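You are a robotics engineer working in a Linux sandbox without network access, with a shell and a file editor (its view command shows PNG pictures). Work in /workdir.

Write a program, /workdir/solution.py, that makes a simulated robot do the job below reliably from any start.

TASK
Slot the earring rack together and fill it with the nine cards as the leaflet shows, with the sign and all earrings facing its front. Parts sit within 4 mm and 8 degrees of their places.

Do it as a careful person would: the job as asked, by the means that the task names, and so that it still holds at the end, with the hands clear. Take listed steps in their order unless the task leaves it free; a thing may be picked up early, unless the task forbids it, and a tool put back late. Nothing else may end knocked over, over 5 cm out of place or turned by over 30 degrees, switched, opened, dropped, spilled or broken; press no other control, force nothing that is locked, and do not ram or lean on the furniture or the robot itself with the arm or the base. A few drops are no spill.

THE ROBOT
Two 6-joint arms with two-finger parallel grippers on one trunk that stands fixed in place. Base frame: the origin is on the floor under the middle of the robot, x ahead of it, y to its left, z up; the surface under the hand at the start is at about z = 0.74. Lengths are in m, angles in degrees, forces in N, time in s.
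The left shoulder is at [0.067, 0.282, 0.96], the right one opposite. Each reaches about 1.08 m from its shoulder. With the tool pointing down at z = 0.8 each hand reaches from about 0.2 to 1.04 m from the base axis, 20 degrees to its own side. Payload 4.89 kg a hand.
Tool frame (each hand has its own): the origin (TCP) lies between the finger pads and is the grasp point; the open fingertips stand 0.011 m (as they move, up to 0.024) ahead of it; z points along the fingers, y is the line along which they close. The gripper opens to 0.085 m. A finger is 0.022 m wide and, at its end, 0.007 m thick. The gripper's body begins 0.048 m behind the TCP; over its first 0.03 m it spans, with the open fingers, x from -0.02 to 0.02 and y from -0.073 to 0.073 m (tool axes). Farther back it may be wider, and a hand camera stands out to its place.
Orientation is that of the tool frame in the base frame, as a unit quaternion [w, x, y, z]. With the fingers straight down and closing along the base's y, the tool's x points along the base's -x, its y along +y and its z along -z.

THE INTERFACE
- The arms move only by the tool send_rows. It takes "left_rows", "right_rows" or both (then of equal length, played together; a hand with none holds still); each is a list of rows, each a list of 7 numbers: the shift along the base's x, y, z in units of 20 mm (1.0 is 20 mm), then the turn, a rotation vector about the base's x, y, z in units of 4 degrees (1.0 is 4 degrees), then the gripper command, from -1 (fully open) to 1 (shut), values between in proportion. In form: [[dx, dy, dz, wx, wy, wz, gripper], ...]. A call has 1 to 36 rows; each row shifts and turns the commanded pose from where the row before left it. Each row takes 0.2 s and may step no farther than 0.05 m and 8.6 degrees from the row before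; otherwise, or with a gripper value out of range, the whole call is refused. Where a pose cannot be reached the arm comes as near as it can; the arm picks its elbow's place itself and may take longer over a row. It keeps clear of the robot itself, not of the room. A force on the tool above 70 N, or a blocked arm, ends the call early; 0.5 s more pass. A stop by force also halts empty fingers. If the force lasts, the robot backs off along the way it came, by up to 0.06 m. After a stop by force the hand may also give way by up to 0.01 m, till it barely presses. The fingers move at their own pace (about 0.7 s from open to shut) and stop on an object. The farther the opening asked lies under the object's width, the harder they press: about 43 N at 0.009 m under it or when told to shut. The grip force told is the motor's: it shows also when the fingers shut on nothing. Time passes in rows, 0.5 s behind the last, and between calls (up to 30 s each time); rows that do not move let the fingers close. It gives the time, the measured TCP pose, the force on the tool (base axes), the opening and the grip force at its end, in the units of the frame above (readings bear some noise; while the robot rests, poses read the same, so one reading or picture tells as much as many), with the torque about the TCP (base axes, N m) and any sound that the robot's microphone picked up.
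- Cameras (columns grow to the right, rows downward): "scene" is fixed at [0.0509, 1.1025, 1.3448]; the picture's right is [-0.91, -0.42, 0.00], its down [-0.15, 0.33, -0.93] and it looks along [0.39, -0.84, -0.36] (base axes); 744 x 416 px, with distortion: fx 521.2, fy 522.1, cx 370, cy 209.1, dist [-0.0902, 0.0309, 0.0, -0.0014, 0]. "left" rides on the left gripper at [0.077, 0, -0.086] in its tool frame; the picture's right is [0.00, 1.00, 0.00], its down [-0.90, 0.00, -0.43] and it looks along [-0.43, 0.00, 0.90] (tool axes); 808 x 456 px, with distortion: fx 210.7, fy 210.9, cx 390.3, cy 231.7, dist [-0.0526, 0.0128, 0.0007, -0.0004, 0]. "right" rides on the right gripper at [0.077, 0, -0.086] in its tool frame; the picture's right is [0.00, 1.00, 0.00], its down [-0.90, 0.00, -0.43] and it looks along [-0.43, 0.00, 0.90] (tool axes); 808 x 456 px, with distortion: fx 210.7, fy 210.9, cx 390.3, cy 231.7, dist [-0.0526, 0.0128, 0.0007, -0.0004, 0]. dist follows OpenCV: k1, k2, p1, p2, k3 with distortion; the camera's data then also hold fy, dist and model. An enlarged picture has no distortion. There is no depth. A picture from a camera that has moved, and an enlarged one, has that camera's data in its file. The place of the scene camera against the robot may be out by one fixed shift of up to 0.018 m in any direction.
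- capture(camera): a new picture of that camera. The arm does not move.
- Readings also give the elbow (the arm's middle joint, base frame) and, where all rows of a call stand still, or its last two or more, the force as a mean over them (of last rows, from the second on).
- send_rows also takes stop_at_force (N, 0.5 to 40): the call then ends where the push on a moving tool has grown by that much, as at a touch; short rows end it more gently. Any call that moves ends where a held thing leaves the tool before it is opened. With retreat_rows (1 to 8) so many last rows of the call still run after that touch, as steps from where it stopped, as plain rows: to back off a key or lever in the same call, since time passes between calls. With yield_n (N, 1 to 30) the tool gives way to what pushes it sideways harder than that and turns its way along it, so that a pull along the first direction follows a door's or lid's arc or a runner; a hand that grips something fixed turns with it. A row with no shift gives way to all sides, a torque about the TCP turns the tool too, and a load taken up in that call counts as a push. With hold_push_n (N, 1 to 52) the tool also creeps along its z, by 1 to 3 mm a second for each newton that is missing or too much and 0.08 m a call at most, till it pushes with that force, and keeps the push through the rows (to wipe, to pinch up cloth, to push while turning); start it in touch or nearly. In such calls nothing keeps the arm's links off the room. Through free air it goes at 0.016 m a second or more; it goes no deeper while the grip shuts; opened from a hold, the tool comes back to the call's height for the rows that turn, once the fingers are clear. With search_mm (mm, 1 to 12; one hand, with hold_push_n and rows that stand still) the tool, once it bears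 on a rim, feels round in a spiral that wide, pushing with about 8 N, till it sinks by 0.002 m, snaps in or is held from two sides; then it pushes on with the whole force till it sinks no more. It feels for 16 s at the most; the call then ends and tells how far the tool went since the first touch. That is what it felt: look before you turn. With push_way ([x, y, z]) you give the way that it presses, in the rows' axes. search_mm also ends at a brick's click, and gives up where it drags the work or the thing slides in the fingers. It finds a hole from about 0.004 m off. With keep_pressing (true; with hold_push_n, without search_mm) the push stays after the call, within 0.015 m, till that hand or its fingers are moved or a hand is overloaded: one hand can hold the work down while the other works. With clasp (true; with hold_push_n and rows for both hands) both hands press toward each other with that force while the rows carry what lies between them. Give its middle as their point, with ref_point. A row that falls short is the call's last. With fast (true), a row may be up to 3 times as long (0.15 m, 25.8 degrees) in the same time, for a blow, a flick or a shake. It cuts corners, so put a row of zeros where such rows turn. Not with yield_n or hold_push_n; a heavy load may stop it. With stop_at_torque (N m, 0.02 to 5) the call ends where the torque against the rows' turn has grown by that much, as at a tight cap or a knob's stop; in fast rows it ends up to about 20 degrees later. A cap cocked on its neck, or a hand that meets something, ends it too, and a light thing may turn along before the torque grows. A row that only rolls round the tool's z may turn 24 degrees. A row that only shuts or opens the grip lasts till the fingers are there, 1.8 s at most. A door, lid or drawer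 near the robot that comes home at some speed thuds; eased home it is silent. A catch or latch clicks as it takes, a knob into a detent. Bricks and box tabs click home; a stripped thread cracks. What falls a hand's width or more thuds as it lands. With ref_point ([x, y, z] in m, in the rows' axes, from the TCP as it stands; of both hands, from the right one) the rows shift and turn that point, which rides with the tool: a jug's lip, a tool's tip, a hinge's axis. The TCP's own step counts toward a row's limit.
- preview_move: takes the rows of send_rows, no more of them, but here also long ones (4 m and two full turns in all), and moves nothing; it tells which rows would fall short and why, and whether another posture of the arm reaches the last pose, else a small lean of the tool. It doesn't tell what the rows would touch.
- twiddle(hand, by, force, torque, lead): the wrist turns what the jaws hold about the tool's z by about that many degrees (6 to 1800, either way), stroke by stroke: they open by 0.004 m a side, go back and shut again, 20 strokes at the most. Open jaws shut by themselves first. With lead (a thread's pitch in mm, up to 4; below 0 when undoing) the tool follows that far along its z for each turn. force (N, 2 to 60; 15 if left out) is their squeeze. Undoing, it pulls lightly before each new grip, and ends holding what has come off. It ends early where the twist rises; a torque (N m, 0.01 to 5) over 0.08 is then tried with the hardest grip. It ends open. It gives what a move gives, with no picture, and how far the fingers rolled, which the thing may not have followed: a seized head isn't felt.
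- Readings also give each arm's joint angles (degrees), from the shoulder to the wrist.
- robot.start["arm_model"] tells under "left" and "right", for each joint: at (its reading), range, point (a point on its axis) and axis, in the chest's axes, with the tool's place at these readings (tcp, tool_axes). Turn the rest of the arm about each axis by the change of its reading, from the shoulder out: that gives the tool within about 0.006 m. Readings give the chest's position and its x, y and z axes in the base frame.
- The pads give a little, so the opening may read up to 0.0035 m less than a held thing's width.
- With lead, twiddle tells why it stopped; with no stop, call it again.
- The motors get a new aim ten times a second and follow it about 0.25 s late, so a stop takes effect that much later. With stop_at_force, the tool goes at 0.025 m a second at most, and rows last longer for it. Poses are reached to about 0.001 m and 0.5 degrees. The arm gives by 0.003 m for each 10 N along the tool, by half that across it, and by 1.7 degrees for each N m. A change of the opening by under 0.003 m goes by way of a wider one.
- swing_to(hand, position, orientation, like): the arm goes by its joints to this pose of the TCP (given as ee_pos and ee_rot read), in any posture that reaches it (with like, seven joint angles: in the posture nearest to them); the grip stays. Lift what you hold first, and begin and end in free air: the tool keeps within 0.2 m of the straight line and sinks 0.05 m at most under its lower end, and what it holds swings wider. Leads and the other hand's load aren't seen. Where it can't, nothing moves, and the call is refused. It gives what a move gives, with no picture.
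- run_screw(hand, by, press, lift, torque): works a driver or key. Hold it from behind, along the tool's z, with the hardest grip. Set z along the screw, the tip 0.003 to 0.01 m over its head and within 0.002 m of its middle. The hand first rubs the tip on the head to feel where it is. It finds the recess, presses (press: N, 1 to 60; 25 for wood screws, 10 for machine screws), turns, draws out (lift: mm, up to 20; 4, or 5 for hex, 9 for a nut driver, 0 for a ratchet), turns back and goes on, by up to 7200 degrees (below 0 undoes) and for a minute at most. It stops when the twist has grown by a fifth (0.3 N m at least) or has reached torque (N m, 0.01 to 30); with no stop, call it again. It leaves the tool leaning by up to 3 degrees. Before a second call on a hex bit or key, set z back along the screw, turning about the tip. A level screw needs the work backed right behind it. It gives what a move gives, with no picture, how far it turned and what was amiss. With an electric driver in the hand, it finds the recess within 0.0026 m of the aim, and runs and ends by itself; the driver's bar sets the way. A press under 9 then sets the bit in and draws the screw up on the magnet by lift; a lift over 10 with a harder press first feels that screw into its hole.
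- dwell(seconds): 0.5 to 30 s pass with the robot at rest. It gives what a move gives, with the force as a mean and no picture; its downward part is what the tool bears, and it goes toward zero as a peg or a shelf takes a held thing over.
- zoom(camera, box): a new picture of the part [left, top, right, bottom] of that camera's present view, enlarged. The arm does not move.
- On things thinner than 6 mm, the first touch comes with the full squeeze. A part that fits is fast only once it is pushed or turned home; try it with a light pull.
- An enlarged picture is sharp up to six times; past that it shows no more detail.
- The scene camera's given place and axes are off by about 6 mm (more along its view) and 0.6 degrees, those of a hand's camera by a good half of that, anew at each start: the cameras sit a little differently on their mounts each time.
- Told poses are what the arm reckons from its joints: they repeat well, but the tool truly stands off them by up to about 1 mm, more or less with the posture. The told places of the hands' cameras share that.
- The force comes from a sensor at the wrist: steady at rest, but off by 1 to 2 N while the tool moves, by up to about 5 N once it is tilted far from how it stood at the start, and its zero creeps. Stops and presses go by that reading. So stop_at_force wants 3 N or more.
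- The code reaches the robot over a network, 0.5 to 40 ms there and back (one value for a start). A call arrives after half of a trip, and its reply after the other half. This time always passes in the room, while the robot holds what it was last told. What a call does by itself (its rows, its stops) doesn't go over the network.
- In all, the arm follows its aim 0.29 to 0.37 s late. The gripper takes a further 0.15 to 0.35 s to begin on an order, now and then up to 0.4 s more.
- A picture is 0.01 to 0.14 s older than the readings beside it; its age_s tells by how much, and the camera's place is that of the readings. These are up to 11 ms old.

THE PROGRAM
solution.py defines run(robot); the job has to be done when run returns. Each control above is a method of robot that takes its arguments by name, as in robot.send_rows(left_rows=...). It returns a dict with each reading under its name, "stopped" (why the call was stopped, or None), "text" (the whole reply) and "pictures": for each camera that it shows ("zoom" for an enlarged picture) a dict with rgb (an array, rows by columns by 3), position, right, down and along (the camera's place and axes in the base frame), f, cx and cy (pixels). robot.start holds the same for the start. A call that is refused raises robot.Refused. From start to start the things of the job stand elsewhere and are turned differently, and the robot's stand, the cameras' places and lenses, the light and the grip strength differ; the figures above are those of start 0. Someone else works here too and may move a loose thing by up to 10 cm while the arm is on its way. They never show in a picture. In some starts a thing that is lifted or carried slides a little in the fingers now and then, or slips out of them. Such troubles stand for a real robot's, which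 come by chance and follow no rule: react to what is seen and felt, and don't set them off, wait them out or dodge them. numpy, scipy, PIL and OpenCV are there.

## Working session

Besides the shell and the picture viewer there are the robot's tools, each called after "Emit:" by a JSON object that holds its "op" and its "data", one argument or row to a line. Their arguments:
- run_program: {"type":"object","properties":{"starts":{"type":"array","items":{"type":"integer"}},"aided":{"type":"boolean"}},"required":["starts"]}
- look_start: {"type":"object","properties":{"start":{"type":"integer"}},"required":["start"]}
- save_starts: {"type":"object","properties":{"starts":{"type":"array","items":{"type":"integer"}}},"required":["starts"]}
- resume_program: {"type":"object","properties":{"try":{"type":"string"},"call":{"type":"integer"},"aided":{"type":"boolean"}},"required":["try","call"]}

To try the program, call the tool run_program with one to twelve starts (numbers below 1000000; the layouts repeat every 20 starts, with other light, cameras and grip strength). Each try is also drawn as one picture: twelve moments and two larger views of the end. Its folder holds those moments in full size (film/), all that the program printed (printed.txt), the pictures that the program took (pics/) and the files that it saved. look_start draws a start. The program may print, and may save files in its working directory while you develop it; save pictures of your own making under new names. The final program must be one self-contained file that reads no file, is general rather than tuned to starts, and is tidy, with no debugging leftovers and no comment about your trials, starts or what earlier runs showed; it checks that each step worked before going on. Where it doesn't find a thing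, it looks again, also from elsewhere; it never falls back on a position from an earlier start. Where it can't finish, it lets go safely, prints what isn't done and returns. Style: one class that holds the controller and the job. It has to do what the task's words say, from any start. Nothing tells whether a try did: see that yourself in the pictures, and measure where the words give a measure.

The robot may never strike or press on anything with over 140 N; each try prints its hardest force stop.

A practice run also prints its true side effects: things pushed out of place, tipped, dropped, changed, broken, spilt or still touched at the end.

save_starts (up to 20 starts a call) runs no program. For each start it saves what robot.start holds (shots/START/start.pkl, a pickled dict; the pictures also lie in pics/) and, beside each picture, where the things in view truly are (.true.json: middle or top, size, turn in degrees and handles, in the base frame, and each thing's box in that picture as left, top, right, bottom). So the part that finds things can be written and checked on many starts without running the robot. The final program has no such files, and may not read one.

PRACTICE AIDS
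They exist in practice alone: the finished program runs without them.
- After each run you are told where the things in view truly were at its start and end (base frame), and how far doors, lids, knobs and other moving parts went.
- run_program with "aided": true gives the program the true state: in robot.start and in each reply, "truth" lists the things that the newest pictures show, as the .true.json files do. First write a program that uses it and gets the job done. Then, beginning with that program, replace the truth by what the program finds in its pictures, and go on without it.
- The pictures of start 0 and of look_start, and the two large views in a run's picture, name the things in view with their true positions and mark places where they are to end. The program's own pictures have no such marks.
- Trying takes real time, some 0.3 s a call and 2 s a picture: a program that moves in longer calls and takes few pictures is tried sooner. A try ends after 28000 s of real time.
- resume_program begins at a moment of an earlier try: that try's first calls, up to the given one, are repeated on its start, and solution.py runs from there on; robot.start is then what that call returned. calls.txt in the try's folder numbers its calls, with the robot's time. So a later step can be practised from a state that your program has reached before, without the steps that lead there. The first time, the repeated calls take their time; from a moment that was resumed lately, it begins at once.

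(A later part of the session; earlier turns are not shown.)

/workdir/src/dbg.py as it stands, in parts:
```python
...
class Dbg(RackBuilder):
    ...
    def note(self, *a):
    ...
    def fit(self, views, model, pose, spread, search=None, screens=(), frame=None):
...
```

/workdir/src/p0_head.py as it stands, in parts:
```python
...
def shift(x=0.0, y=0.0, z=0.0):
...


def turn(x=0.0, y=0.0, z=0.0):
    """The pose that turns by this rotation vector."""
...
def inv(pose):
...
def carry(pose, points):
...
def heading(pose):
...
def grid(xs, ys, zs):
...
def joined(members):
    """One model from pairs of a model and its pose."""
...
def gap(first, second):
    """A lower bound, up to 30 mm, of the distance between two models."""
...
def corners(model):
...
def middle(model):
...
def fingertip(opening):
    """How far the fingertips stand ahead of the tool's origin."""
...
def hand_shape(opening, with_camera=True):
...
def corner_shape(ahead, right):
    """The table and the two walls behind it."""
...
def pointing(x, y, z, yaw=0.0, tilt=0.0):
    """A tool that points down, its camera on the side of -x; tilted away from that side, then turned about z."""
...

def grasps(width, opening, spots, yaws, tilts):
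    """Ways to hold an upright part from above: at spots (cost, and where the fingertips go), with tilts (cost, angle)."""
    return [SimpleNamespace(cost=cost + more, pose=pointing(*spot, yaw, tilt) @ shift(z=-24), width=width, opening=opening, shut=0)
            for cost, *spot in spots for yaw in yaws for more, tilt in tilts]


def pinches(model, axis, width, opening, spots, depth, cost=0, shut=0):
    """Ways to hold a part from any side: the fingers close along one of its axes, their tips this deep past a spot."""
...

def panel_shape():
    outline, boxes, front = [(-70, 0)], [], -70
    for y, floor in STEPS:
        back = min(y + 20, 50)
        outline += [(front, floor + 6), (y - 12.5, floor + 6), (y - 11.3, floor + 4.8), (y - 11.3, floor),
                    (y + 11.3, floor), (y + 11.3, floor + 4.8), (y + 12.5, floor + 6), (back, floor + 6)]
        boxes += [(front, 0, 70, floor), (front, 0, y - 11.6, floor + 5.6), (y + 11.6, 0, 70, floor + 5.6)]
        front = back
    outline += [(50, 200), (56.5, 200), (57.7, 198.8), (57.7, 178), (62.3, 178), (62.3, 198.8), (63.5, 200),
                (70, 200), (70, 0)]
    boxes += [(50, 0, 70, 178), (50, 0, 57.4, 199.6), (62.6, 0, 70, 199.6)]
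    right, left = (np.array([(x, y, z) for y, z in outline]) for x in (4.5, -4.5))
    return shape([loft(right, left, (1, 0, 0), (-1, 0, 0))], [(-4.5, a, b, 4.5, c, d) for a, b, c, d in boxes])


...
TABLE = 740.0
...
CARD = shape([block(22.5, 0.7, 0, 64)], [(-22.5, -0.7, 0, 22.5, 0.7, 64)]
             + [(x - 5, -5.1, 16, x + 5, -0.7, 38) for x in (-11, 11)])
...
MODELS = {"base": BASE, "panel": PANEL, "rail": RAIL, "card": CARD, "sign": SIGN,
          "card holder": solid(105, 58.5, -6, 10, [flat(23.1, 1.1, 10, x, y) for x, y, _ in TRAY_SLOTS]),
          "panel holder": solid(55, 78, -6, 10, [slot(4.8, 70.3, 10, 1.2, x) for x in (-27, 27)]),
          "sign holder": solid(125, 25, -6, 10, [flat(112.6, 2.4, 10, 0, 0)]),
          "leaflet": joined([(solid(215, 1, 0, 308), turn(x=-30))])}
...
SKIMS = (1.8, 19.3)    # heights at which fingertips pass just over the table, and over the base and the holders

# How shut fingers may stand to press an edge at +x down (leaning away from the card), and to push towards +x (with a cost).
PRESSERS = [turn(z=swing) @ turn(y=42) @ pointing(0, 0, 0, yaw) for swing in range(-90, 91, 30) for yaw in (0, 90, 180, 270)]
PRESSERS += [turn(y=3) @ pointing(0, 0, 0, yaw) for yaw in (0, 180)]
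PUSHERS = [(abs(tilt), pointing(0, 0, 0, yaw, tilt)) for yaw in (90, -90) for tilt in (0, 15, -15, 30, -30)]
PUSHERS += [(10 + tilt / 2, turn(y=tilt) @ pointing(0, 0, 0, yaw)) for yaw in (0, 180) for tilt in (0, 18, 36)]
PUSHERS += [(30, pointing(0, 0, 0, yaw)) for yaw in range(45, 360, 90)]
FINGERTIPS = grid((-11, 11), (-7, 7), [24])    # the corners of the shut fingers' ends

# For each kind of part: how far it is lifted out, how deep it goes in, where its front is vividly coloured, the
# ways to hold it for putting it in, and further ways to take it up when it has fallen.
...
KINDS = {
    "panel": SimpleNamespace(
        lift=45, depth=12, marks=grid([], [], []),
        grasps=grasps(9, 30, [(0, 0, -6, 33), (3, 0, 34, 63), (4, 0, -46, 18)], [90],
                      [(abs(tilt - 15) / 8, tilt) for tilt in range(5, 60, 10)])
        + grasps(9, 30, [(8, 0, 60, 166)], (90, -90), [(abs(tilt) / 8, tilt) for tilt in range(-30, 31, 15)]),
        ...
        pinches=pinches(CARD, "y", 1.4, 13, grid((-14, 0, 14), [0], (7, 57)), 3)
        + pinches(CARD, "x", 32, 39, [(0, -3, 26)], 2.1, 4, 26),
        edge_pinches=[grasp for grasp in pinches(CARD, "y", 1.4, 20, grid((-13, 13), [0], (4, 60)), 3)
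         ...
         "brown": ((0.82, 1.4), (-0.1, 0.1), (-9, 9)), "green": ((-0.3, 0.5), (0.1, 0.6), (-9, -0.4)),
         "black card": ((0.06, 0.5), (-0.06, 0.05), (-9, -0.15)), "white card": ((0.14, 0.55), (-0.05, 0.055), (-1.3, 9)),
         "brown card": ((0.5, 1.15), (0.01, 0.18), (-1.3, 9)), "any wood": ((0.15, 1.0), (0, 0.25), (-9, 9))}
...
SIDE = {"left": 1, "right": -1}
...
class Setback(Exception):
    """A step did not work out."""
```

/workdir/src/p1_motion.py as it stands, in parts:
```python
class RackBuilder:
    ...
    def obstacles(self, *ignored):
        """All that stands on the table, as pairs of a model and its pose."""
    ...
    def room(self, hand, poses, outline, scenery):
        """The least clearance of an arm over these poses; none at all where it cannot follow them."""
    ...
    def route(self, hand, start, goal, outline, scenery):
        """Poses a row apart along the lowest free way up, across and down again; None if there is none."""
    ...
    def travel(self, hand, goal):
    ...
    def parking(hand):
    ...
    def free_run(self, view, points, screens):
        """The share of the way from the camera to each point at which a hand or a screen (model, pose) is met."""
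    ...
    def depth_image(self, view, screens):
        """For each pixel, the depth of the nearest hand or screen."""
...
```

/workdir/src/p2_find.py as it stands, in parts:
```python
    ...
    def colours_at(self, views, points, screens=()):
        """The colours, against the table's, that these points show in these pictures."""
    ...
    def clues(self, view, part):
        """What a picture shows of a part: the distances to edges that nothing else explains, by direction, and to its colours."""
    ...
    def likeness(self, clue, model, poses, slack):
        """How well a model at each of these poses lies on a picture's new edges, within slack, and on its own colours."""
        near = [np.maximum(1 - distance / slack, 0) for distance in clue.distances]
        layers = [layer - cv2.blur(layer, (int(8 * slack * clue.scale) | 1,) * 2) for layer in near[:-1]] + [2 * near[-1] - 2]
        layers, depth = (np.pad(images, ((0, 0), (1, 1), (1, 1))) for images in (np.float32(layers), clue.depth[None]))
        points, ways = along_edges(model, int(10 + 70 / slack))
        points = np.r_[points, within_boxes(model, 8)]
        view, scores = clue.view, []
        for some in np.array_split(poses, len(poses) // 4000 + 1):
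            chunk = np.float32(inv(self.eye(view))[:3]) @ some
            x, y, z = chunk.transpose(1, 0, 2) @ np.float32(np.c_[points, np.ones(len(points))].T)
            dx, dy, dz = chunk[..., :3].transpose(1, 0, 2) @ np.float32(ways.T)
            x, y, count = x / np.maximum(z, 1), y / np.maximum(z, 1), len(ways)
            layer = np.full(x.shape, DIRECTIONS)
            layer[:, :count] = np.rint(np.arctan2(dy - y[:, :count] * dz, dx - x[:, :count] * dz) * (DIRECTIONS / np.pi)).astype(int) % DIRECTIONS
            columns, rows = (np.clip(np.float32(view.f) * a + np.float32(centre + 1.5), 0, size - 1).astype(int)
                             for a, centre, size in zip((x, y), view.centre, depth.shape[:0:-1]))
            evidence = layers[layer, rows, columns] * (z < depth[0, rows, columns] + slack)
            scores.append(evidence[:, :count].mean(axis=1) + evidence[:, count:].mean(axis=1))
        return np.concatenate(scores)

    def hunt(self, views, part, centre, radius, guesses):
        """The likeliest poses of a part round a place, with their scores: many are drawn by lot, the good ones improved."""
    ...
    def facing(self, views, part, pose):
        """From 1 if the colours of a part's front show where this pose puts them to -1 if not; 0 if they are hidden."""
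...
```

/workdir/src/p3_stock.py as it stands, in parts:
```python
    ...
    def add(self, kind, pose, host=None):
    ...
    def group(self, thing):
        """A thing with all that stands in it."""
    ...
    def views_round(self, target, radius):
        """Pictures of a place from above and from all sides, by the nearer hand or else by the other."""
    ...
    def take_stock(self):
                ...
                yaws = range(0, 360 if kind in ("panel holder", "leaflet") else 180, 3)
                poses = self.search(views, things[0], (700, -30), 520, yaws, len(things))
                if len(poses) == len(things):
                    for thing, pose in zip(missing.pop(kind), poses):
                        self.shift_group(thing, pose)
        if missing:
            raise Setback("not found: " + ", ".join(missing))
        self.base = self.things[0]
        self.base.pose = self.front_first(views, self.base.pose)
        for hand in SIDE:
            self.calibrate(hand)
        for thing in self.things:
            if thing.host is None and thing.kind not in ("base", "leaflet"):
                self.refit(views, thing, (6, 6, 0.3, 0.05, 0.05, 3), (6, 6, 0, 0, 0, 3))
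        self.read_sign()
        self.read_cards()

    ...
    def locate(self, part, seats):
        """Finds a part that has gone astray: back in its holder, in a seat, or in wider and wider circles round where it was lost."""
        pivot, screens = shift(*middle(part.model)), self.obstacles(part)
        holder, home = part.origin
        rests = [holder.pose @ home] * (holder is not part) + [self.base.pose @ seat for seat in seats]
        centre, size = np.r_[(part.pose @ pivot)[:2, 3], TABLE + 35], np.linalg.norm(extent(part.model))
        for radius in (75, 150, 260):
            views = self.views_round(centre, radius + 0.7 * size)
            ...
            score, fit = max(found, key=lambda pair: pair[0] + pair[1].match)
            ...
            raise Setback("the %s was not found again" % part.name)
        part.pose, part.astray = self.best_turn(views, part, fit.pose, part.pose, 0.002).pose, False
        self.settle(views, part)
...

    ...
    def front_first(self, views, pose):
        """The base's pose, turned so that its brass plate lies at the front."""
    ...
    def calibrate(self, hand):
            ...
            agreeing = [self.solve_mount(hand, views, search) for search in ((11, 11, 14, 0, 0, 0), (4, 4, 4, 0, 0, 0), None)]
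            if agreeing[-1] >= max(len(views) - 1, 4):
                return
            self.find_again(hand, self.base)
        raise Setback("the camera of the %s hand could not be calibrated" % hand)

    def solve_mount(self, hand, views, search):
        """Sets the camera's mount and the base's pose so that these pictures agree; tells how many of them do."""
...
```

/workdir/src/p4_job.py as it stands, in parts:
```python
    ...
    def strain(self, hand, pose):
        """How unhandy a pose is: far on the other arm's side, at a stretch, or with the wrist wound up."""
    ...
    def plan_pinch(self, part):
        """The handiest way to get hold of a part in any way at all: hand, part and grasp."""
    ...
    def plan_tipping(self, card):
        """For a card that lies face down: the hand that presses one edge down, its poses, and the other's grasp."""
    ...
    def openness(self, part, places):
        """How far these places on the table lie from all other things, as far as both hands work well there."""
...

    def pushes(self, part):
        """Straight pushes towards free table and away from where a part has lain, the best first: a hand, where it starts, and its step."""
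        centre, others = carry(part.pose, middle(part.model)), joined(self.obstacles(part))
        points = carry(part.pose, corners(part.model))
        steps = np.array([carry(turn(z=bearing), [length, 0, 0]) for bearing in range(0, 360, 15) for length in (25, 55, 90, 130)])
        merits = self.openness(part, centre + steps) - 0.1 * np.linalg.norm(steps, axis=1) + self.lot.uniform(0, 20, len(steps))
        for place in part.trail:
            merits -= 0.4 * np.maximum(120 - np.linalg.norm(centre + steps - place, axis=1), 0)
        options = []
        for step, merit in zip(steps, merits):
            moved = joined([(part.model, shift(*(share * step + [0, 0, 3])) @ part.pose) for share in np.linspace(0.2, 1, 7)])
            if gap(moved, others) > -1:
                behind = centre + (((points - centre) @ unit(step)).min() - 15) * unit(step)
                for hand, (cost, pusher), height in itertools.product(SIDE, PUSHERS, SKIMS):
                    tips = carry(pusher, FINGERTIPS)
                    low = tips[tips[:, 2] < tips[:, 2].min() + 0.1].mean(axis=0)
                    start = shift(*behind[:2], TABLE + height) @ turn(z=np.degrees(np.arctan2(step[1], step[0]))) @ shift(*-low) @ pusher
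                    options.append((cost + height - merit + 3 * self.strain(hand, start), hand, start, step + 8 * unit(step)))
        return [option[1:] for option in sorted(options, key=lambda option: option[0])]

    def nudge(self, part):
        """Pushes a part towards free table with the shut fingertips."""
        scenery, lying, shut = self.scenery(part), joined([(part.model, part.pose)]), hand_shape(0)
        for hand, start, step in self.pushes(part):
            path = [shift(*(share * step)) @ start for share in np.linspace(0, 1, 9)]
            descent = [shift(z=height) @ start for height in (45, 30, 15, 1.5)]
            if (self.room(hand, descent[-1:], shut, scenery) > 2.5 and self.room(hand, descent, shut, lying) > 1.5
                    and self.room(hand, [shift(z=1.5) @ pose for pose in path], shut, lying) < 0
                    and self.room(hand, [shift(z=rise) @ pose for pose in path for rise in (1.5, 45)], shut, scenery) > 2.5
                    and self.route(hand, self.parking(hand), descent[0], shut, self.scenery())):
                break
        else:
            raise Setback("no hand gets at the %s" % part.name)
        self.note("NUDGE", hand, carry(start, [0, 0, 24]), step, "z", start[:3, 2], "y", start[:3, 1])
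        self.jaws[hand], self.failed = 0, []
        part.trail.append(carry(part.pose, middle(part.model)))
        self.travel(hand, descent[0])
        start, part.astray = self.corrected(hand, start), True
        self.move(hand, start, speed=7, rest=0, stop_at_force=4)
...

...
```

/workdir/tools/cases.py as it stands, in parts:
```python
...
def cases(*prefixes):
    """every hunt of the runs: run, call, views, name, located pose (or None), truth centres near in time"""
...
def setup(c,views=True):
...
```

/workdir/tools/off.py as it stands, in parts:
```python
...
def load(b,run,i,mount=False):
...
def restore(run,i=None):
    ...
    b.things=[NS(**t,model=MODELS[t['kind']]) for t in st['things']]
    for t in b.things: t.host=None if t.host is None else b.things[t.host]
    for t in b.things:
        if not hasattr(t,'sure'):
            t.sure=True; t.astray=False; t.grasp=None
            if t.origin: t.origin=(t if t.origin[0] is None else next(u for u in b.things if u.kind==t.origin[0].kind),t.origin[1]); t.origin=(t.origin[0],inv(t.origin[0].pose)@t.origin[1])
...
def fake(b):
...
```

```bash
cd /workdir/tools && python3 - <<'EOF'
from cases import *
for c in cases('015_start2'):
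    if c.call!=1024: continue
    b,V,part=setup(c); view=V[0]
    L=[t for t in b.things if t.kind=='leaflet'][0]; print(L.pose); print(corners(joined([(L.model,L.pose)])).round())
    print(L.model.centres,L.model.halves,L.model.axes)
EOF
diff <(grep -n "leaflet" ../src_bak_015/p0_head.py) <(grep -n "leaflet" ../src/p0_head.py)
```

```text
[[  -0.02    1.      0.    867.28]
 [  -1.     -0.02    0.   -342.64]
 [   0.     -0.      1.    740.96]
 [   0.      0.      0.      1.  ]]
[[ 872. -128.  741.]
 [1026. -131. 1008.]
 [ 873. -128.  740.]
 [1027. -132. 1007.]
 [ 861. -558.  741.]
 [1015. -561. 1008.]
 [ 863. -558.  740.]
 [1017. -561. 1007.]]
[[  0.    77.   133.37]] [[215.   1. 154.]] [[[ 1.    0.    0.  ]
  [ 0.    0.87 -0.5 ]
  [ 0.    0.5   0.87]]]
2,5c2,5
< 255:          "leaflet": joined([(solid(215, 1, 0, 308), turn(x=-30))])}
< 296:# The leaflet's steps: the parts and their places in the base's frame.
< 323:    "leaflet": [(tint, weight, carry(turn(x=-30), points)) for tint, weight, points in (
< 329:STOCK = {"base": (1, 6, None, ()), "rail": (3, 0, None, ()), "leaflet": (1, 1, None, ()),
---
> 261:          "leaflet": joined([(solid(215, 1, 0, 308), turn(x=-30))])}
> 311:# The leaflet's steps: the parts and their places in the base's frame.
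> 339:    "leaflet": [(tint, weight, carry(turn(x=-30), points)) for tint, weight, points in (
> 345:STOCK = {"base": (1, 6, None, ()), "rail": (3, 0, None, ()), "leaflet": (1, 1, None, ()),
```

```bash
cd /workdir/tools && python3 - <<'EOF'
from cases import *
np.set_printoptions(precision=5)
for c in cases('015_start2'):
    if c.call!=1024: continue
    b,V,part=setup(c); view=V[0]; p=carry(c.pose,[22.5,0,32])
    S=[(t.model,t.pose) for t in b.things if t.kind=='leaflet']; print(len(S),p,b.free_run(view,p[None],S),b.free_run(view,p[None],[]))
    B=joined([(view.hands,shift()),*S]); print(len(B.centres),len(view.hands.centres),B.centres[-3:],B.halves[-3:])
    B=joined([(view.hands,shift())]); print(len(B.centres))
    d=b.depth_image(view,S); cv2.imwrite('/workdir/view/a.jpg',np.hstack([view.rgb[:,:,::-1],np.dstack([np.uint8(np.clip(d,0,510)/2)]*3)]))
EOF
```

```text
4 [483.26481  37.20986 748.12448] [0.83756] [inf]
38 34 [[583.69046 114.27368 822.10203]
 [608.26138 -11.05711 865.61966]
 [914.32553 166.65213 835.79036]] [[215.   1. 154.]
 [215.   1. 154.]
 [215.   1. 154.]]
34
```

View /workdir/view/a.jpg

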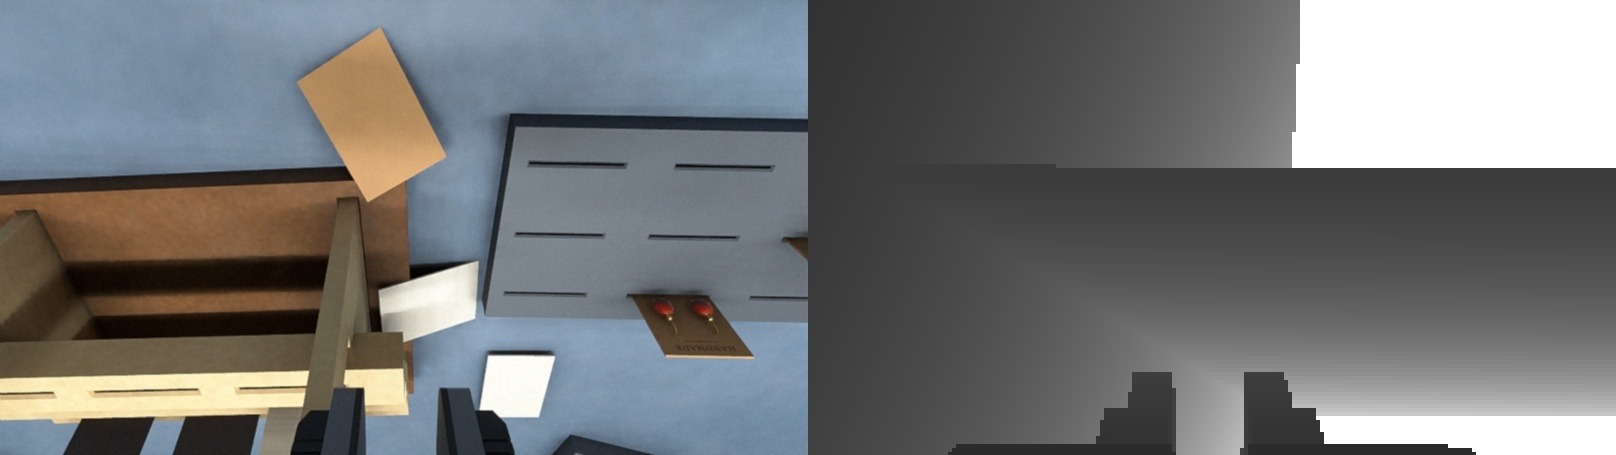

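```bash
cd /workdir/tools && python3 - <<'EOF'
s=open('cases.py').read()
s=s.replace("    V=[v]\n","    V=[v]\n    for t in b.things:\n        if t.kind=='leaflet' and t.name!='leaflet': t.kind=t.name.split()[-1]; t.model=MODELS[t.kind]\n")
open('cases.py','w').write(s)
EOF
sed -i 's/"black card": ((0.06, 0.5), (-0.06, 0.05), (-9, -0.15))/"black card": ((0.06, 0.5), (-0.06, 0.15), (-9, -0.15))/' ../src/p0_head.py
python3 - <<'EOF'
from cases import *
for c in cases('018_start22'):
    b,V,part=setup(c); b.note=lambda *a:None; pivot=shift(*middle(CARD))
    if c.level==0:
        R=b.hunt(V,part,np.array([646,9,775.]),12,[part.pose]); P=R[0][0]; print([(carry(p,middle(CARD)).round(),round(s,2)) for p,s in R],P)
    f=b.fit(V,CARD,P,(3,3,3,4,4,4),None,b.obstacles(part),P@pivot); print(c.call,'match',f.match,f.samples)
    K=[b.clues(v,part) for v in V]; model=joined([(CARD,inv(pivot))])
    for slack in (10,6,3.5,2):
        print(slack,np.array([b.likeness(k,model,np.float32([P@pivot]),slack)[0] for k in K]))
EOF
```

```text
[(array([647.,  12., 848.]), np.float32(0.2)), (array([657.,  12., 854.]), np.float32(0.15)), (array([648.,  13., 843.]), np.float32(0.14)), (array([662., -10., 821.]), np.float32(0.14)), (array([653.,  12., 853.]), np.float32(0.13)), (array([655.,  -3., 816.]), np.float32(0.12))] [[ -0.52   0.18   0.84 620.01]
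 [ -0.28  -0.96   0.03  11.37]
 [  0.81  -0.22   0.55 830.32]
 [  0.     0.     0.     1.  ]]
177 match 0.7277227722772277 202
10 [0.32 0.29 0.66 0.63 0.51]
6 [0.29 0.26 0.47 0.43 0.42]
3.5 [0.31 0.2  0.34 0.34 0.27]
2 [0.25 0.13 0.26 0.2  0.13]
187 match 0.7716049382716049 162
10 [0.56 0.47 0.72 0.63 0.49]
6 [0.37 0.39 0.49 0.42 0.42]
3.5 [0.33 0.32 0.39 0.33 0.19]
2 [0.27 0.22 0.3  0.16 0.05]
198 match 0.9482758620689655 116
10 [0.35 0.57 0.65 0.52 0.39]
6 [0.24 0.35 0.45 0.38 0.21]
3.5 [ 0.11  0.2   0.36  0.25 -0.09]
2 [-0.03 -0.2   0.28  0.13 -0.28]
```

```bash
cd /workdir && python3 - <<'EOF'
p='src/p2_find.py'; s=open(p).read()
s=s.replace("evidence = layers[layer, rows, columns] * (z < depth[0, rows, columns] + slack)","evidence = np.where(z < depth[0, rows, columns] + slack, layers[layer, rows, columns], -0.008 * slack)")
open(p,'w').write(s)
EOF
cd tools; export OMP_NUM_THREADS=1 OPENBLAS_NUM_THREADS=1
L="5_start0@434 5_start1@324 5_start1@1536 5_start2@193 5_start2@203 5_start2@859 5_start2@1024 5_start2@1187 5_start13@1786 5_start7@325 5_start12@245 5_start14@205 5_start14@225 5_start17@190 8_start20@102 8_start20@205 8_start20@291 8_start20@424 8_start22@177 8_start22@187 8_start22@198 8_start23@306 8_start24@244 8_start25@171 8_start26@90 8_start26@308 8_start27@171 8_start27@296 8_start28@231 8_start28@359 8_start29@192 8_start30@129 8_start30@248"
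(timeout 570 python3 t_hunt2.py 0 2 $L > /tmp/h0.txt 2>&1 &); timeout 570 python3 t_hunt2.py 1 2 $L > /tmp/h1.txt 2>&1; while pgrep -f t_hunt2 >/dev/null; do sleep 2; done; cat /tmp/h0.txt /tmp/h1.txt | sort -V
```

```text
5_start0@434 brown r 75 in s0.48 m0.79 n228 [678. 257. 753.] err2 was 2
5_start1@324 white r 150 in s0.44 m1.00 n162 [663.  82. 765.] err4 was 4
5_start1@1536 brown r 75 out s0.44 m0.87 n180 [701. -10. 759.] err4 was 4
5_start2@193 black r 75 out s0.24 m0.43 n131 [633. -79. 787.] err38 was -
5_start2@203 black r 150 in s0.38 m0.87 n141 [647.  94. 749.] err4 was 4
5_start2@859 white r 75 in s0.36 m0.97 n135 [604.  51. 754.] err3 was 3
5_start2@1024 brown r 75 in s0.67 m0.94 n228 [494.  18. 751.] err3 was 3
5_start2@1187 brown r 75 in s0.60 m0.93 n240 [541.  70. 762.] err3 was 3
5_start7@325 white r 75 in s0.19 m0.83 n158 [669. -79. 846.] err2 was -
5_start12@245 white r 75 in s0.23 m0.88 n192 [664. -91. 821.] err4 was -
5_start13@1786 brown r 75 in s0.63 m0.90 n215 [559. 200. 757.] err3 was 3
5_start14@205 white r 75 in s0.07 m0.61 n98 [511. -21. 786.] err9 was -
5_start14@225 white r 260 in s0.25 m0.42 n132 [308. -98. 743.] err221 was -
5_start17@190 black r 75 out s0.23 m0.70 n140 [609. 211. 787.] err4 was 4
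8_start20@102 rail r 75 in s0.31 m0.68 n530 [ 682. -343.  753.] err3 was 3
8_start20@205 black r 75 out s0.25 m0.65 n145 [565. 264. 778.] err227 was 227
8_start20@291 white r 75 out s0.20 m0.67 n174 [604. 262. 790.] err292 was 294
8_start20@424 sign r 75 out s0.42 m0.96 n234 [ 740. -300.  743.] err2 was 10
8_start22@177 black r 75 in s0.18 m0.48 n135 [610. -39. 771.] err69 was -
8_start22@187 black r 150 in s0.21 m0.77 n99 [611. -43. 770.] err71 was -
8_start22@198 black r 260 in s0.15 m0.94 n36 [595. -70. 802.] err86 was 91
8_start23@306 sign r 75 in s0.29 m0.96 n195 [ 648. -198.  763.] err1 was 1
8_start24@244 white r 75 in s0.25 m0.88 n104 [540. -63. 789.] err2 was 3
8_start25@171 black r 75 out s0.12 m0.82 n65 [533.  63. 748.] err154 was 157
8_start26@90 panel r 75 in s0.24 m0.91 n692 [587.  58. 801.] err2 was 2
8_start26@308 black r 75 in s0.37 m0.90 n203 [574. 158. 758.] err3 was 4
8_start27@171 black r 75 in s0.50 m0.84 n170 [ 685. -169.  752.] err3 was 3
8_start27@296 white r 75 in s0.46 m0.95 n182 [637.  28. 752.] err3 was 3
8_start28@231 white r 75 out s0.37 m0.89 n145 [635.  82. 754.] err2 was 2
8_start28@359 brown r 75 in s0.17 m0.66 n93 [639. -51. 788.] err5 was -
8_start29@192 black r 75 in s0.40 m0.83 n207 [711. 349. 785.] err2 was 3
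8_start30@129 rail r 75 out s0.43 m0.83 n628 [ 453. -343.  752.] err337 was 337
8_start30@248 white r 75 in s0.31 m0.83 n167 [520. 317. 775.] err8 was 8
```

```bash
cd /workdir && python3 - <<'EOF'
p='src/p3_stock.py'; s=open(p).read()
a=s.index('        for radius in (75, 150, 260):'); z=s.index('        part.pose, part.astray = self.best_turn')
s=s[:a]+'''        finds = []
        for radius in (75, 150, 260):
            views = self.views_round(centre, radius + 0.7 * size)
            found = [(score, self.fit(views, part.model, pose, (3, 3, 3, 4, 4, 4), None, screens, pose @ pivot))
                     for pose, score in self.hunt(views, part, centre, radius, [part.pose, *rests])]
            found += [(0.35, self.fit(views, part.model, pose, (1, 1, 2, 3, 2, 1), None, screens, pose))
                      for pose in rests if not len(KINDS[part.kind].marks) or self.facing(views, part, pose) > 0.3]
            finds += [((fit.match > 0.55) * (score + fit.match * fit.samples / (fit.samples + 30)), fit, views) for score, fit in found]
            merit, fit, views = max(finds, key=lambda find: find[0])
            self.note("HUNT", part.name, [(round(float(a), 2), round(float(b.match), 2), (b.pose @ pivot)[:3, 3].round()) for a, b in sorted(found, key=lambda p: -p[0] - p[1].match)[:3]], merit)
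            if merit > 0.88:
                break
        if merit < 0.72:
            raise Setback("the %s was not found again" % part.name)
'''+s[z:]
s=s.replace('''        self.base.pose = self.front_first(views, self.base.pose)
''','')
s=s.replace('''            if agreeing[-1] >= max(len(views) - 1, 4):
                return
''','''            if agreeing[-1] >= max(len(views) - 1, 4):
                self.base.pose = self.front_first(views, self.base.pose)
                return
''')
open(p,'w').write(s)
EOF
cd tools && cat > t_front.py <<'EOF'
from off import *
for d in sorted(glob.glob('/workdir/runs/01[58]*')):
    run=d.split('/')[-1]; L=open(d+'/log.txt').read()
    out=[]
    for hand,m in zip(SIDE,re.finditer(r'((?:.*solve_mount.*\n)+).*CAL',L)):
        ids=sorted({int(i) for i in re.findall(r'v \[(\d+)\]',m.group(1))})
        b,v=restore(run,ids[-1]+1); V=[load(b,run,i) for i in ids]; pose=b.base.pose
        strip = grid(range(-24, 25, 4), [-72], [12])
        plain = np.median(b.colours_at(V, carry(pose, strip + [0, 40, 0])), axis=0)
        out.append([round(float(np.linalg.norm((b.colours_at(V, carry(p, np.r_[strip - [0, 2, 0], strip + [0, 2, 0]])) - plain)* [1, 3, 1], axis=1).mean()),2) for p in (pose,pose@turn(z=180))])
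    print(run,out)
EOF
python3 t_front.py
```

```text
015_start0 [[1.23, 0.21], [1.17, 0.22]]
015_start1 [[1.1, 0.16], [1.15, 0.18]]
015_start11 [[1.15, 0.17], [1.07, 0.25]]
015_start12 [[0.98, 0.18], [1.0, 0.14]]
015_start13 [[1.1, 0.21], [1.09, 0.16]]
015_start14 [[1.18, 0.22], [1.11, 0.26]]
015_start17 [[1.06, 0.13], [1.11, 0.22]]
015_start2 [[1.06, 0.19], [1.09, 0.18]]
015_start3 [[0.96, 0.29], [1.03, 0.33]]
015_start5 [[1.17, 0.12], [1.07, 0.21]]
015_start7 [[1.01, 0.17], [1.02, 0.2]]
015_start8 [[0.94, 0.19], [1.1, 0.17]]
018_start20 [[1.25, 0.22], [1.17, 0.22]]
018_start21 [[1.11, 0.16], [1.16, 0.19]]
018_start22 [[1.09, 0.21], [1.06, 0.15]]
018_start23 [[0.95, 0.3], [1.06, 0.31]]
018_start24 [[1.02, 0.16], [1.1, 0.19]]
018_start25 [[1.12, 0.13], [1.04, 0.21]]
018_start26 [[1.1, 0.19], [1.11, 0.24]]
018_start27 [[1.1, 0.17], [1.06, 0.18]]
018_start28 [[0.9, 0.17], [1.0, 0.16]]
018_start29 [[1.02, 0.16], [1.0, 0.22]]
018_start30 [[0.15, 1.08], [0.13, 1.06]]
018_start31 [[1.11, 0.15], [1.02, 0.18]]
```

```bash
cd /workdir/tools && cat > mk_rest.py <<'EOF'
from cases import *
out=[]; seen=set()
for c in cases('015','018'):
    if c.pose is None or 'card' not in c.name or (c.err>6 and not (c.run,c.call)==('018_start30',248)): continue
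    key=(c.run,c.name,tuple((carry(c.pose,middle(CARD))[:2]/30).round()),round(c.pose[2,1]*5))
    if key in seen or c.pose[2,2]>0.97: continue
    seen.add(key); out.append(c)
pickle.dump(out,open('/workdir/tools/rest.pkl','wb')); print(len(out))
EOF
python3 mk_rest.py; cat > t_rest.py <<'EOF'
from cases import *
def scene(c):
    b,V,part=setup(c,False); b.things=[t for t in b.things if not ('card' in t.name and t.kind=='card' and t.host is None and t is not part)]
    if 'walls' not in V[0].state: b.corner=corner_shape(990,-590)
    part.pose=c.pose; part.astray=False; part.sure=False
    if part.pose[2,1]>0.998:
        ctr=carry(part.pose,middle(CARD)); part.pose=shift(*ctr)@turn(z=heading(part.pose))@turn(x=90)@shift(*-middle(CARD))
    fake(b); return b,part
if __name__=='__main__':
  k,n=map(int,sys.argv[1:3])
  for c in pickle.load(open('rest.pkl','rb'))[k::n]:
    if sys.argv[3:] and f'{c.run[2:]}@{c.call}' not in sys.argv[3:]: continue
    b,part=scene(c); t0=time.time(); got=[]; b.note=lambda *a:got.append(a); ctr=carry(part.pose,middle(CARD)); up=part.pose[2,1]
    p=b.plan_pinch(part); r='pinch w%.0f z%.2f'%(p[2].width,(part.pose@p[2].pose)[2,2]) if p else None
    if not r and part.pose[2,1]>0.9999 and b.plan_tipping(part): r='tip'
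    if not r:
        try:
            b.nudge(part); a=next(g for g in got if g[0]=='NUDGE'); r=f'push h{a[2][2]-740:.0f} len{np.linalg.norm(a[3]):.0f} lean{np.degrees(np.arccos(min(-a[5][2],1))):.0f}'
        except Setback as e: r='NONE'
    print(f'{c.run[2:]}@{c.call}',ctr.round(),f'up{up:.2f}',r,round(time.time()-t0),flush=True)
EOF
export OMP_NUM_THREADS=1 OPENBLAS_NUM_THREADS=1; (timeout 500 python3 t_rest.py 0 2 > /tmp/h0.txt 2>&1 &); timeout 500 python3 t_rest.py 1 2 > /tmp/h1.txt 2>&1; while pgrep -f t_rest >/dev/null; do sleep 2; done; cat /tmp/h0.txt /tmp/h1.txt | sort -V
```

```text
81
5_start0@434 [678. 257. 753.] up-0.94 pinch w32 z-0.94 0
5_start1@168 [570. -27. 754.] up-0.92 pinch w32 z-0.92 0
5_start1@236 [661.  45. 764.] up1.00 push h19 len63 lean0 1
5_start1@252 [675.  44. 763.] up1.00 push h19 len98 lean0 1
5_start1@268 [660.  25. 759.] up0.80 push h19 len138 lean0 1
5_start1@295 [720.   5. 753.] up0.88 push h19 len138 lean0 1
5_start1@324 [663.  82. 765.] up1.00 push h19 len98 lean0 1
5_start1@340 [677.  89. 764.] up1.00 push h19 len98 lean0 1
5_start1@355 [678.  52. 764.] up1.00 push h19 len63 lean0 1
5_start1@398 [741. -13. 748.] up0.99 push h2 len98 lean0 1
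5_start1@431 [746. -15. 749.] up0.99 push h2 len98 lean0 1
5_start1@497 [ 787. -133.  745.] up1.00 tip 0
5_start1@568 [619. 191. 750.] up0.95 push h19 len138 lean0 1
5_start1@1536 [701. -10. 759.] up0.89 push h2 len138 lean0 1
5_start1@1594 [702.  -9. 759.] up0.90 push h2 len138 lean0 1
5_start2@203 [647.  94. 749.] up-0.92 NONE 4
5_start2@234 [678. 109. 741.] up-1.00 pinch w32 z-1.00 0
5_start2@281 [562. 102. 764.] up1.00 push h19 len33 lean0 1
5_start2@297 [621. 129. 754.] up0.91 push h19 len63 lean0 1
5_start2@310 [628. 144. 753.] up0.94 push h5 len63 lean15 1
5_start2@790 [678. 140. 745.] up1.00 tip 0
5_start2@805 [682. 127. 745.] up1.00 tip 0
5_start2@859 [604.  51. 754.] up0.92 NONE 1
5_start2@1024 [494.  18. 751.] up0.96 push h5 len63 lean15 3
5_start2@1187 [541.  70. 762.] up0.98 push h19 len138 lean0 1
5_start3@272 [477. 123. 764.] up1.00 tip 0
5_start3@287 [511. 145. 757.] up0.88 push h19 len63 lean0 1
5_start3@354 [514. 138. 753.] up0.94 push h19 len63 lean0 1
5_start7@233 [640.  40. 745.] up1.00 push h5 len138 lean15 1
5_start7@249 [594.  39. 745.] up1.00 push h2 len138 lean0 1
5_start7@264 [467.   4. 745.] up1.00 tip 1
5_start8@174 [621.  68. 751.] up-0.97 push h5 len138 lean15 1
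5_start8@200 [610.  67. 751.] up-0.96 push h5 len138 lean15 1
5_start12@255 [664. -91. 821.] up0.60 NONE 0
5_start13@151 [602. 159. 752.] up0.95 push h19 len33 lean0 2
5_start13@763 [461. 123. 745.] up1.00 tip 0
5_start13@834 [708. 194. 753.] up0.94 push h5 len33 lean15 2
5_start13@969 [704. 170. 751.] up0.96 push h2 len63 lean0 1
5_start13@984 [705. 160. 750.] up0.97 push h2 len63 lean0 1
5_start13@1044 [706. 132. 745.] up1.00 push h2 len33 lean0 1
5_start13@1059 [700. 120. 745.] up1.00 push h2 len63 lean0 1
5_start13@1089 [675. 113. 745.] up1.00 push h2 len138 lean0 1
5_start13@1204 [625. 155. 760.] up0.90 push h19 len138 lean0 1
5_start13@1786 [559. 200. 757.] up0.67 pinch w1 z-0.74 0
5_start13@1855 [665. 119. 755.] up0.77 push h2 len138 lean0 1
5_start14@366 [728. 203. 762.] up1.00 push h19 len138 lean0 1
5_start14@391 [704. 211. 752.] up0.92 push h19 len138 lean0 1
5_start14@1316 [622. 174. 745.] up1.00 tip 0
5_start14@1331 [604. 113. 745.] up1.00 tip 0
5_start14@1346 [600. 100. 745.] up1.00 tip 0
5_start14@1451 [656.  51. 745.] up1.00 tip 0
5_start14@1616 [585.  95. 745.] up1.00 tip 0
5_start14@2172 [732.  69. 748.] up0.96 push h2 len138 lean0 1
5_start14@2220 [673.  36. 745.] up1.00 tip 0
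5_start14@2235 [687.  35. 745.] up1.00 tip 0
5_start17@223 [623. 108. 750.] up0.97 push h2 len138 lean0 0
5_start17@256 [612. 108. 749.] up0.97 push h2 len138 lean0 0
5_start17@281 [568. 219. 763.] up1.00 push h19 len138 lean0 1
5_start17@306 [534. 218. 752.] up0.96 push h19 len138 lean0 1
5_start17@1238 [604. 230. 764.] up1.00 tip 0
5_start17@1253 [548. 197. 761.] up0.90 push h19 len138 lean0 1
5_start17@1268 [543. 204. 759.] up0.93 push h19 len138 lean0 1
5_start17@1283 [536. 194. 754.] up0.97 push h19 len138 lean0 1
5_start17@1298 [425. 130. 752.] up1.00 tip 1
5_start17@1313 [406.  95. 752.] up1.00 tip 1
5_start17@1328 [395.  87. 752.] up1.00 tip 1
5_start17@1373 [383.  74. 749.] up0.98 push h2 len33 lean0 2
8_start20@374 [647. 332. 757.] up-1.00 pinch w32 z-1.00 0
8_start24@244 [540. -62. 789.] up0.33 NONE 4
8_start26@308 [574. 158. 757.] up-1.00 push h22 len138 lean15 1
8_start26@333 [543. 156. 751.] up-0.96 NONE 2
8_start27@171 [ 685. -169.  752.] up0.95 push h2 len138 lean0 1
8_start27@185 [ 566. -212.  745.] up1.00 tip 0
8_start27@203 [ 471. -134.  745.] up1.00 push h2 len63 lean0 2
8_start27@217 [ 426. -111.  745.] up1.00 tip 1
8_start27@296 [637.  28. 752.] up0.94 NONE 5
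8_start28@231 [635.  82. 754.] up0.81 push h5 len138 lean15 1
8_start28@246 [509.  75. 745.] up1.00 tip 1
8_start28@401 [640. -51. 788.] up0.41 NONE 4
8_start29@192 [711. 349. 786.] up0.54 pinch w1 z-0.73 0
8_start30@248 [520. 317. 775.] up-0.65 NONE 0
```

```bash
cd /workdir && python3 - <<'EOF'
p='src/p4_job.py'; s=open(p).read()
a=s.index('    def pushes(self, part):'); z=s.index('        self.note("NUDGE"')
s=s[:a]+'''    def pushes(self, part):
        """Straight pushes towards free table and away from where a part has lain, the best first: where each starts, and its step."""
        centre, others = carry(part.pose, middle(part.model)), joined(self.obstacles(part))
        points, options = carry(part.pose, corners(part.model)) - centre, []
        lying = joined([(part.model, shift(z=3) @ part.pose)])
        heights = [TABLE + height for height in SKIMS] + [centre[2] + rise for rise in (0, 12) if centre[2] > TABLE + 22]
        for bearing, length in itertools.product(range(0, 360, 15), (25, 55, 90, 130)):
            way = turn(z=bearing)[:3, 0]
            moved = joined([(lying, shift(*(share * length * way))) for share in np.linspace(0.2, 1, 7)])
            merit = (self.openness(part, centre + length * way[None])[0] - 0.1 * length + self.lot.uniform(0, 20)
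                     - 150 * (gap(moved, others) < min(gap(lying, others), 0) - 1)
                     - sum(0.4 * max(120 - np.linalg.norm(centre + length * way - place), 0) for place in part.trail))
            for (cost, pusher), height in itertools.product(PUSHERS, heights):
                for nearer, aside in ((0, 0), *self.lot.uniform((-6, -22), (14, 22), (2, 2))):
                    start = shift(*centre[:2], height) @ turn(z=bearing) @ shift((points @ way).min() - 15 + nearer, aside) @ pusher
                    options.append((cost + (height - TABLE) / 2 + 2 * abs(aside) - merit, start, (length + 8) * way))
        return [option[1:] for option in sorted(options, key=lambda option: option[0])]

    def plan_push(self, part):
        """The best push that a hand has room for: the hand, where it starts, and its step."""
        scenery, lying, shut = self.scenery(part), joined([(part.model, part.pose)]), hand_shape(0)
        for start, step in self.pushes(part):
            if gap(joined([(shut, shift(z=1.5) @ start)]), scenery) < 2.5:
                continue
            path = [shift(*(share * step + [0, 0, 1.5])) @ start for share in np.linspace(0, 1, 9)]
            descent = [shift(z=height) @ path[0] for height in (45, 30, 15, 0)]
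            if gap(joined([(shut, pose) for pose in descent]), lying) < 1.5 or gap(joined([(shut, pose) for pose in path]), lying) > -1:
                continue
            for hand in sorted(SIDE, key=lambda hand: self.strain(hand, start)):
                if (self.room(hand, path + [shift(z=45) @ pose for pose in path], shut, scenery) > 2.5
                        and self.route(hand, self.parking(hand), descent[0], shut, self.scenery())):
                    return hand, start, step
        raise Setback("no hand gets at the %s" % part.name)

    def nudge(self, part):
        """Pushes a part towards free table with the shut fingertips."""
        hand, start, step = self.plan_push(part)
'''+s[z:]
s=s.replace("self.travel(hand, descent[0])","self.travel(hand, shift(z=46.5) @ start)")
open(p,'w').write(s)
p='src/p0_head.py'; s=open(p).read()
a=s.index('# How shut fingers may stand'); z=s.index('# For each kind of part: how far')
s=s[:a]+'''# How shut fingers may stand to press an edge at +x down (leaning away from the card), and to push towards +x (with a cost).
FINGERTIPS = grid((-11, 11), (-7, 7), [24])    # the corners of the shut fingers' ends
PRESSERS = [turn(z=swing) @ turn(y=42) @ pointing(0, 0, 0, yaw) for swing in range(-90, 91, 30) for yaw in (0, 90, 180, 270)]
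PRESSERS += [turn(y=3) @ pointing(0, 0, 0, yaw) for yaw in (0, 180)]
PUSHERS = [(abs(aside) + abs(back) / 2 + {0: 10, 90: 0}.get(yaw % 180, 30), on_tiptoe(turn(x=aside) @ turn(y=back) @ pointing(0, 0, 0, yaw)))
           for yaw in range(0, 360, 45) for aside in (0, 15, -15, 30, -30) for back in (0, 18, 36, -18) if yaw % 90 == 0 or not aside + back]

'''+s[z:]
s=s.replace('''def grasps(width''','''def on_tiptoe(tool):
    """A tool's pose, shifted so that the lowest part of its shut fingertips lies at the origin."""
    tips = carry(tool, FINGERTIPS)
    return shift(*-tips[tips[:, 2] < tips[:, 2].min() + 0.1].mean(axis=0)) @ tool


def grasps(width''')
s=s.replace('''        + pinches(CARD, "x", 32, 39, [(0, -3, 26)], 2.1, 4, 26),''','''        + earring_pinches(),''')
s=s.replace('''def panel_shape():''','''def earring_pinches():
    """Ways to hold a card by both its earrings, with the fingertips, or their corners, just clear of its face."""
    poses = [(lean, shift(0, -0.9, 26) @ turn(x=lean - 90) @ turn(z=flip) @ shift(11 * np.sign(lean * flip), 0, -fingertip(32)))
             for lean in (0, 15, -15, 30, -30, 45, -45) for flip in (90, -90)]
    return [SimpleNamespace(cost=4 + abs(lean) / 3, pose=pose, width=32, opening=39, shut=26) for lean, pose in poses]


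def panel_shape():''')
open(p,'w').write(s)
EOF
cd tools; python3 - <<'EOF'
from off import *
for g in earring_pinches(): print(g.cost, round(gap(joined([(hand_shape(33),g.pose)]),CARD),2), carry(g.pose,grid((-11,11),[0],[fingertip(32)])).round(1).tolist(), g.pose[:3,2])
print(len(PUSHERS))
EOF
```

```text
4.0 0.2 [[-0.0, -0.9, 37.0], [0.0, -0.9, 15.0]] [0. 1. 0.]
4.0 0.2 [[-0.0, -0.9, 15.0], [0.0, -0.9, 37.0]] [0. 1. 0.]
9.0 -0.0 [[0.0, -0.9, 26.0], [0.0, 4.8, 4.7]] [0.   0.97 0.26]
9.0 -0.0 [[-0.0, 4.8, 4.7], [0.0, -0.9, 26.0]] [0.   0.97 0.26]
9.0 -0.0 [[-0.0, 4.8, 47.3], [0.0, -0.9, 26.0]] [ 0.    0.97 -0.26]
9.0 -0.0 [[0.0, -0.9, 26.0], [0.0, 4.8, 47.3]] [ 0.    0.97 -0.26]
14.0 -0.0 [[0.0, -0.9, 26.0], [0.0, 10.1, 6.9]] [0.   0.87 0.5 ]
14.0 -0.0 [[-0.0, 10.1, 6.9], [0.0, -0.9, 26.0]] [0.   0.87 0.5 ]
14.0 -0.0 [[-0.0, 10.1, 45.1], [0.0, -0.9, 26.0]] [ 0.    0.87 -0.5 ]
14.0 -0.0 [[0.0, -0.9, 26.0], [0.0, 10.1, 45.1]] [ 0.    0.87 -0.5 ]
19.0 -0.0 [[0.0, -0.9, 26.0], [0.0, 14.7, 10.4]] [0.   0.71 0.71]
19.0 -0.0 [[-0.0, 14.7, 10.4], [0.0, -0.9, 26.0]] [0.   0.71 0.71]
19.0 -0.0 [[-0.0, 14.7, 41.6], [0.0, -0.9, 26.0]] [ 0.    0.71 -0.71]
19.0 -0.0 [[0.0, -0.9, 26.0], [0.0, 14.7, 41.6]] [ 0.    0.71 -0.71]
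84
```

```bash
cd /workdir && sed -i 's/shift(11 \* np.sign(lean \* flip), 0/shift(-11 * np.sign(lean * flip), 0/; s/for lean in (0, 15, -15, 30, -30, 45, -45) for flip/for lean in (0, 32, -32, 45, -45) for flip/' src/p0_head.py && cd tools && python3 - <<'EOF'
from off import *
for g in earring_pinches()[::2]: print(g.cost, round(gap(joined([(hand_shape(33),g.pose)]),CARD),2), carry(g.pose,grid((-11,11),[0],[fingertip(32)])).round(1).tolist(), g.pose[:3,2])
EOF
L="5_start2@203 5_start2@859 5_start12@255 8_start24@244 8_start26@308 8_start26@333 8_start27@296 8_start28@401 8_start30@248 8_start29@192 5_start8@174 5_start13@151"
export OMP_NUM_THREADS=1 OPENBLAS_NUM_THREADS=1; (timeout 500 python3 t_rest.py 0 2 $L > /tmp/h0.txt 2>&1 &); timeout 500 python3 t_rest.py 1 2 $L > /tmp/h1.txt 2>&1; while pgrep -f t_rest >/dev/null; do sleep 2; done; cat /tmp/h0.txt /tmp/h1.txt | sort -V
```

```text
4.0 0.2 [[-0.0, -0.9, 37.0], [0.0, -0.9, 15.0]] [0. 1. 0.]
14.666666666666666 -0.0 [[-0.0, -12.6, 44.7], [0.0, -0.9, 26.0]] [0.   0.85 0.53]
14.666666666666666 -0.0 [[0.0, -0.9, 26.0], [0.0, -12.6, 7.3]] [ 0.    0.85 -0.53]
19.0 -0.0 [[-0.0, -16.5, 41.6], [0.0, -0.9, 26.0]] [0.   0.71 0.71]
19.0 -0.0 [[0.0, -0.9, 26.0], [0.0, -16.5, 10.4]] [ 0.    0.71 -0.71]
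5_start2@203 [647.  94. 749.] up-0.92 push h8 len63 lean36 6
5_start2@859 [604.  51. 754.] up0.92 push h5 len33 lean15 3
5_start8@174 [621.  68. 751.] up-0.97 push h5 len138 lean15 3
5_start12@255 [664. -91. 821.] up0.60 push h84 len98 lean15 5
5_start13@151 [602. 159. 752.] up0.95 push h23 len138 lean36 3
8_start24@244 [540. -62. 789.] up0.33 push h52 len33 lean15 35
8_start26@308 [574. 158. 757.] up-1.00 push h22 len138 lean15 3
8_start26@333 [543. 156. 751.] up-0.96 push h23 len98 lean36 5
8_start27@296 [637.  28. 752.] up0.94 push h2 len138 lean0 3
8_start28@401 [640. -51. 788.] up0.41 NONE 101
8_start29@192 [711. 349. 786.] up0.54 pinch w1 z-0.73 0
8_start30@248 [520. 317. 775.] up-0.65 pinch w32 z-0.95 0
```

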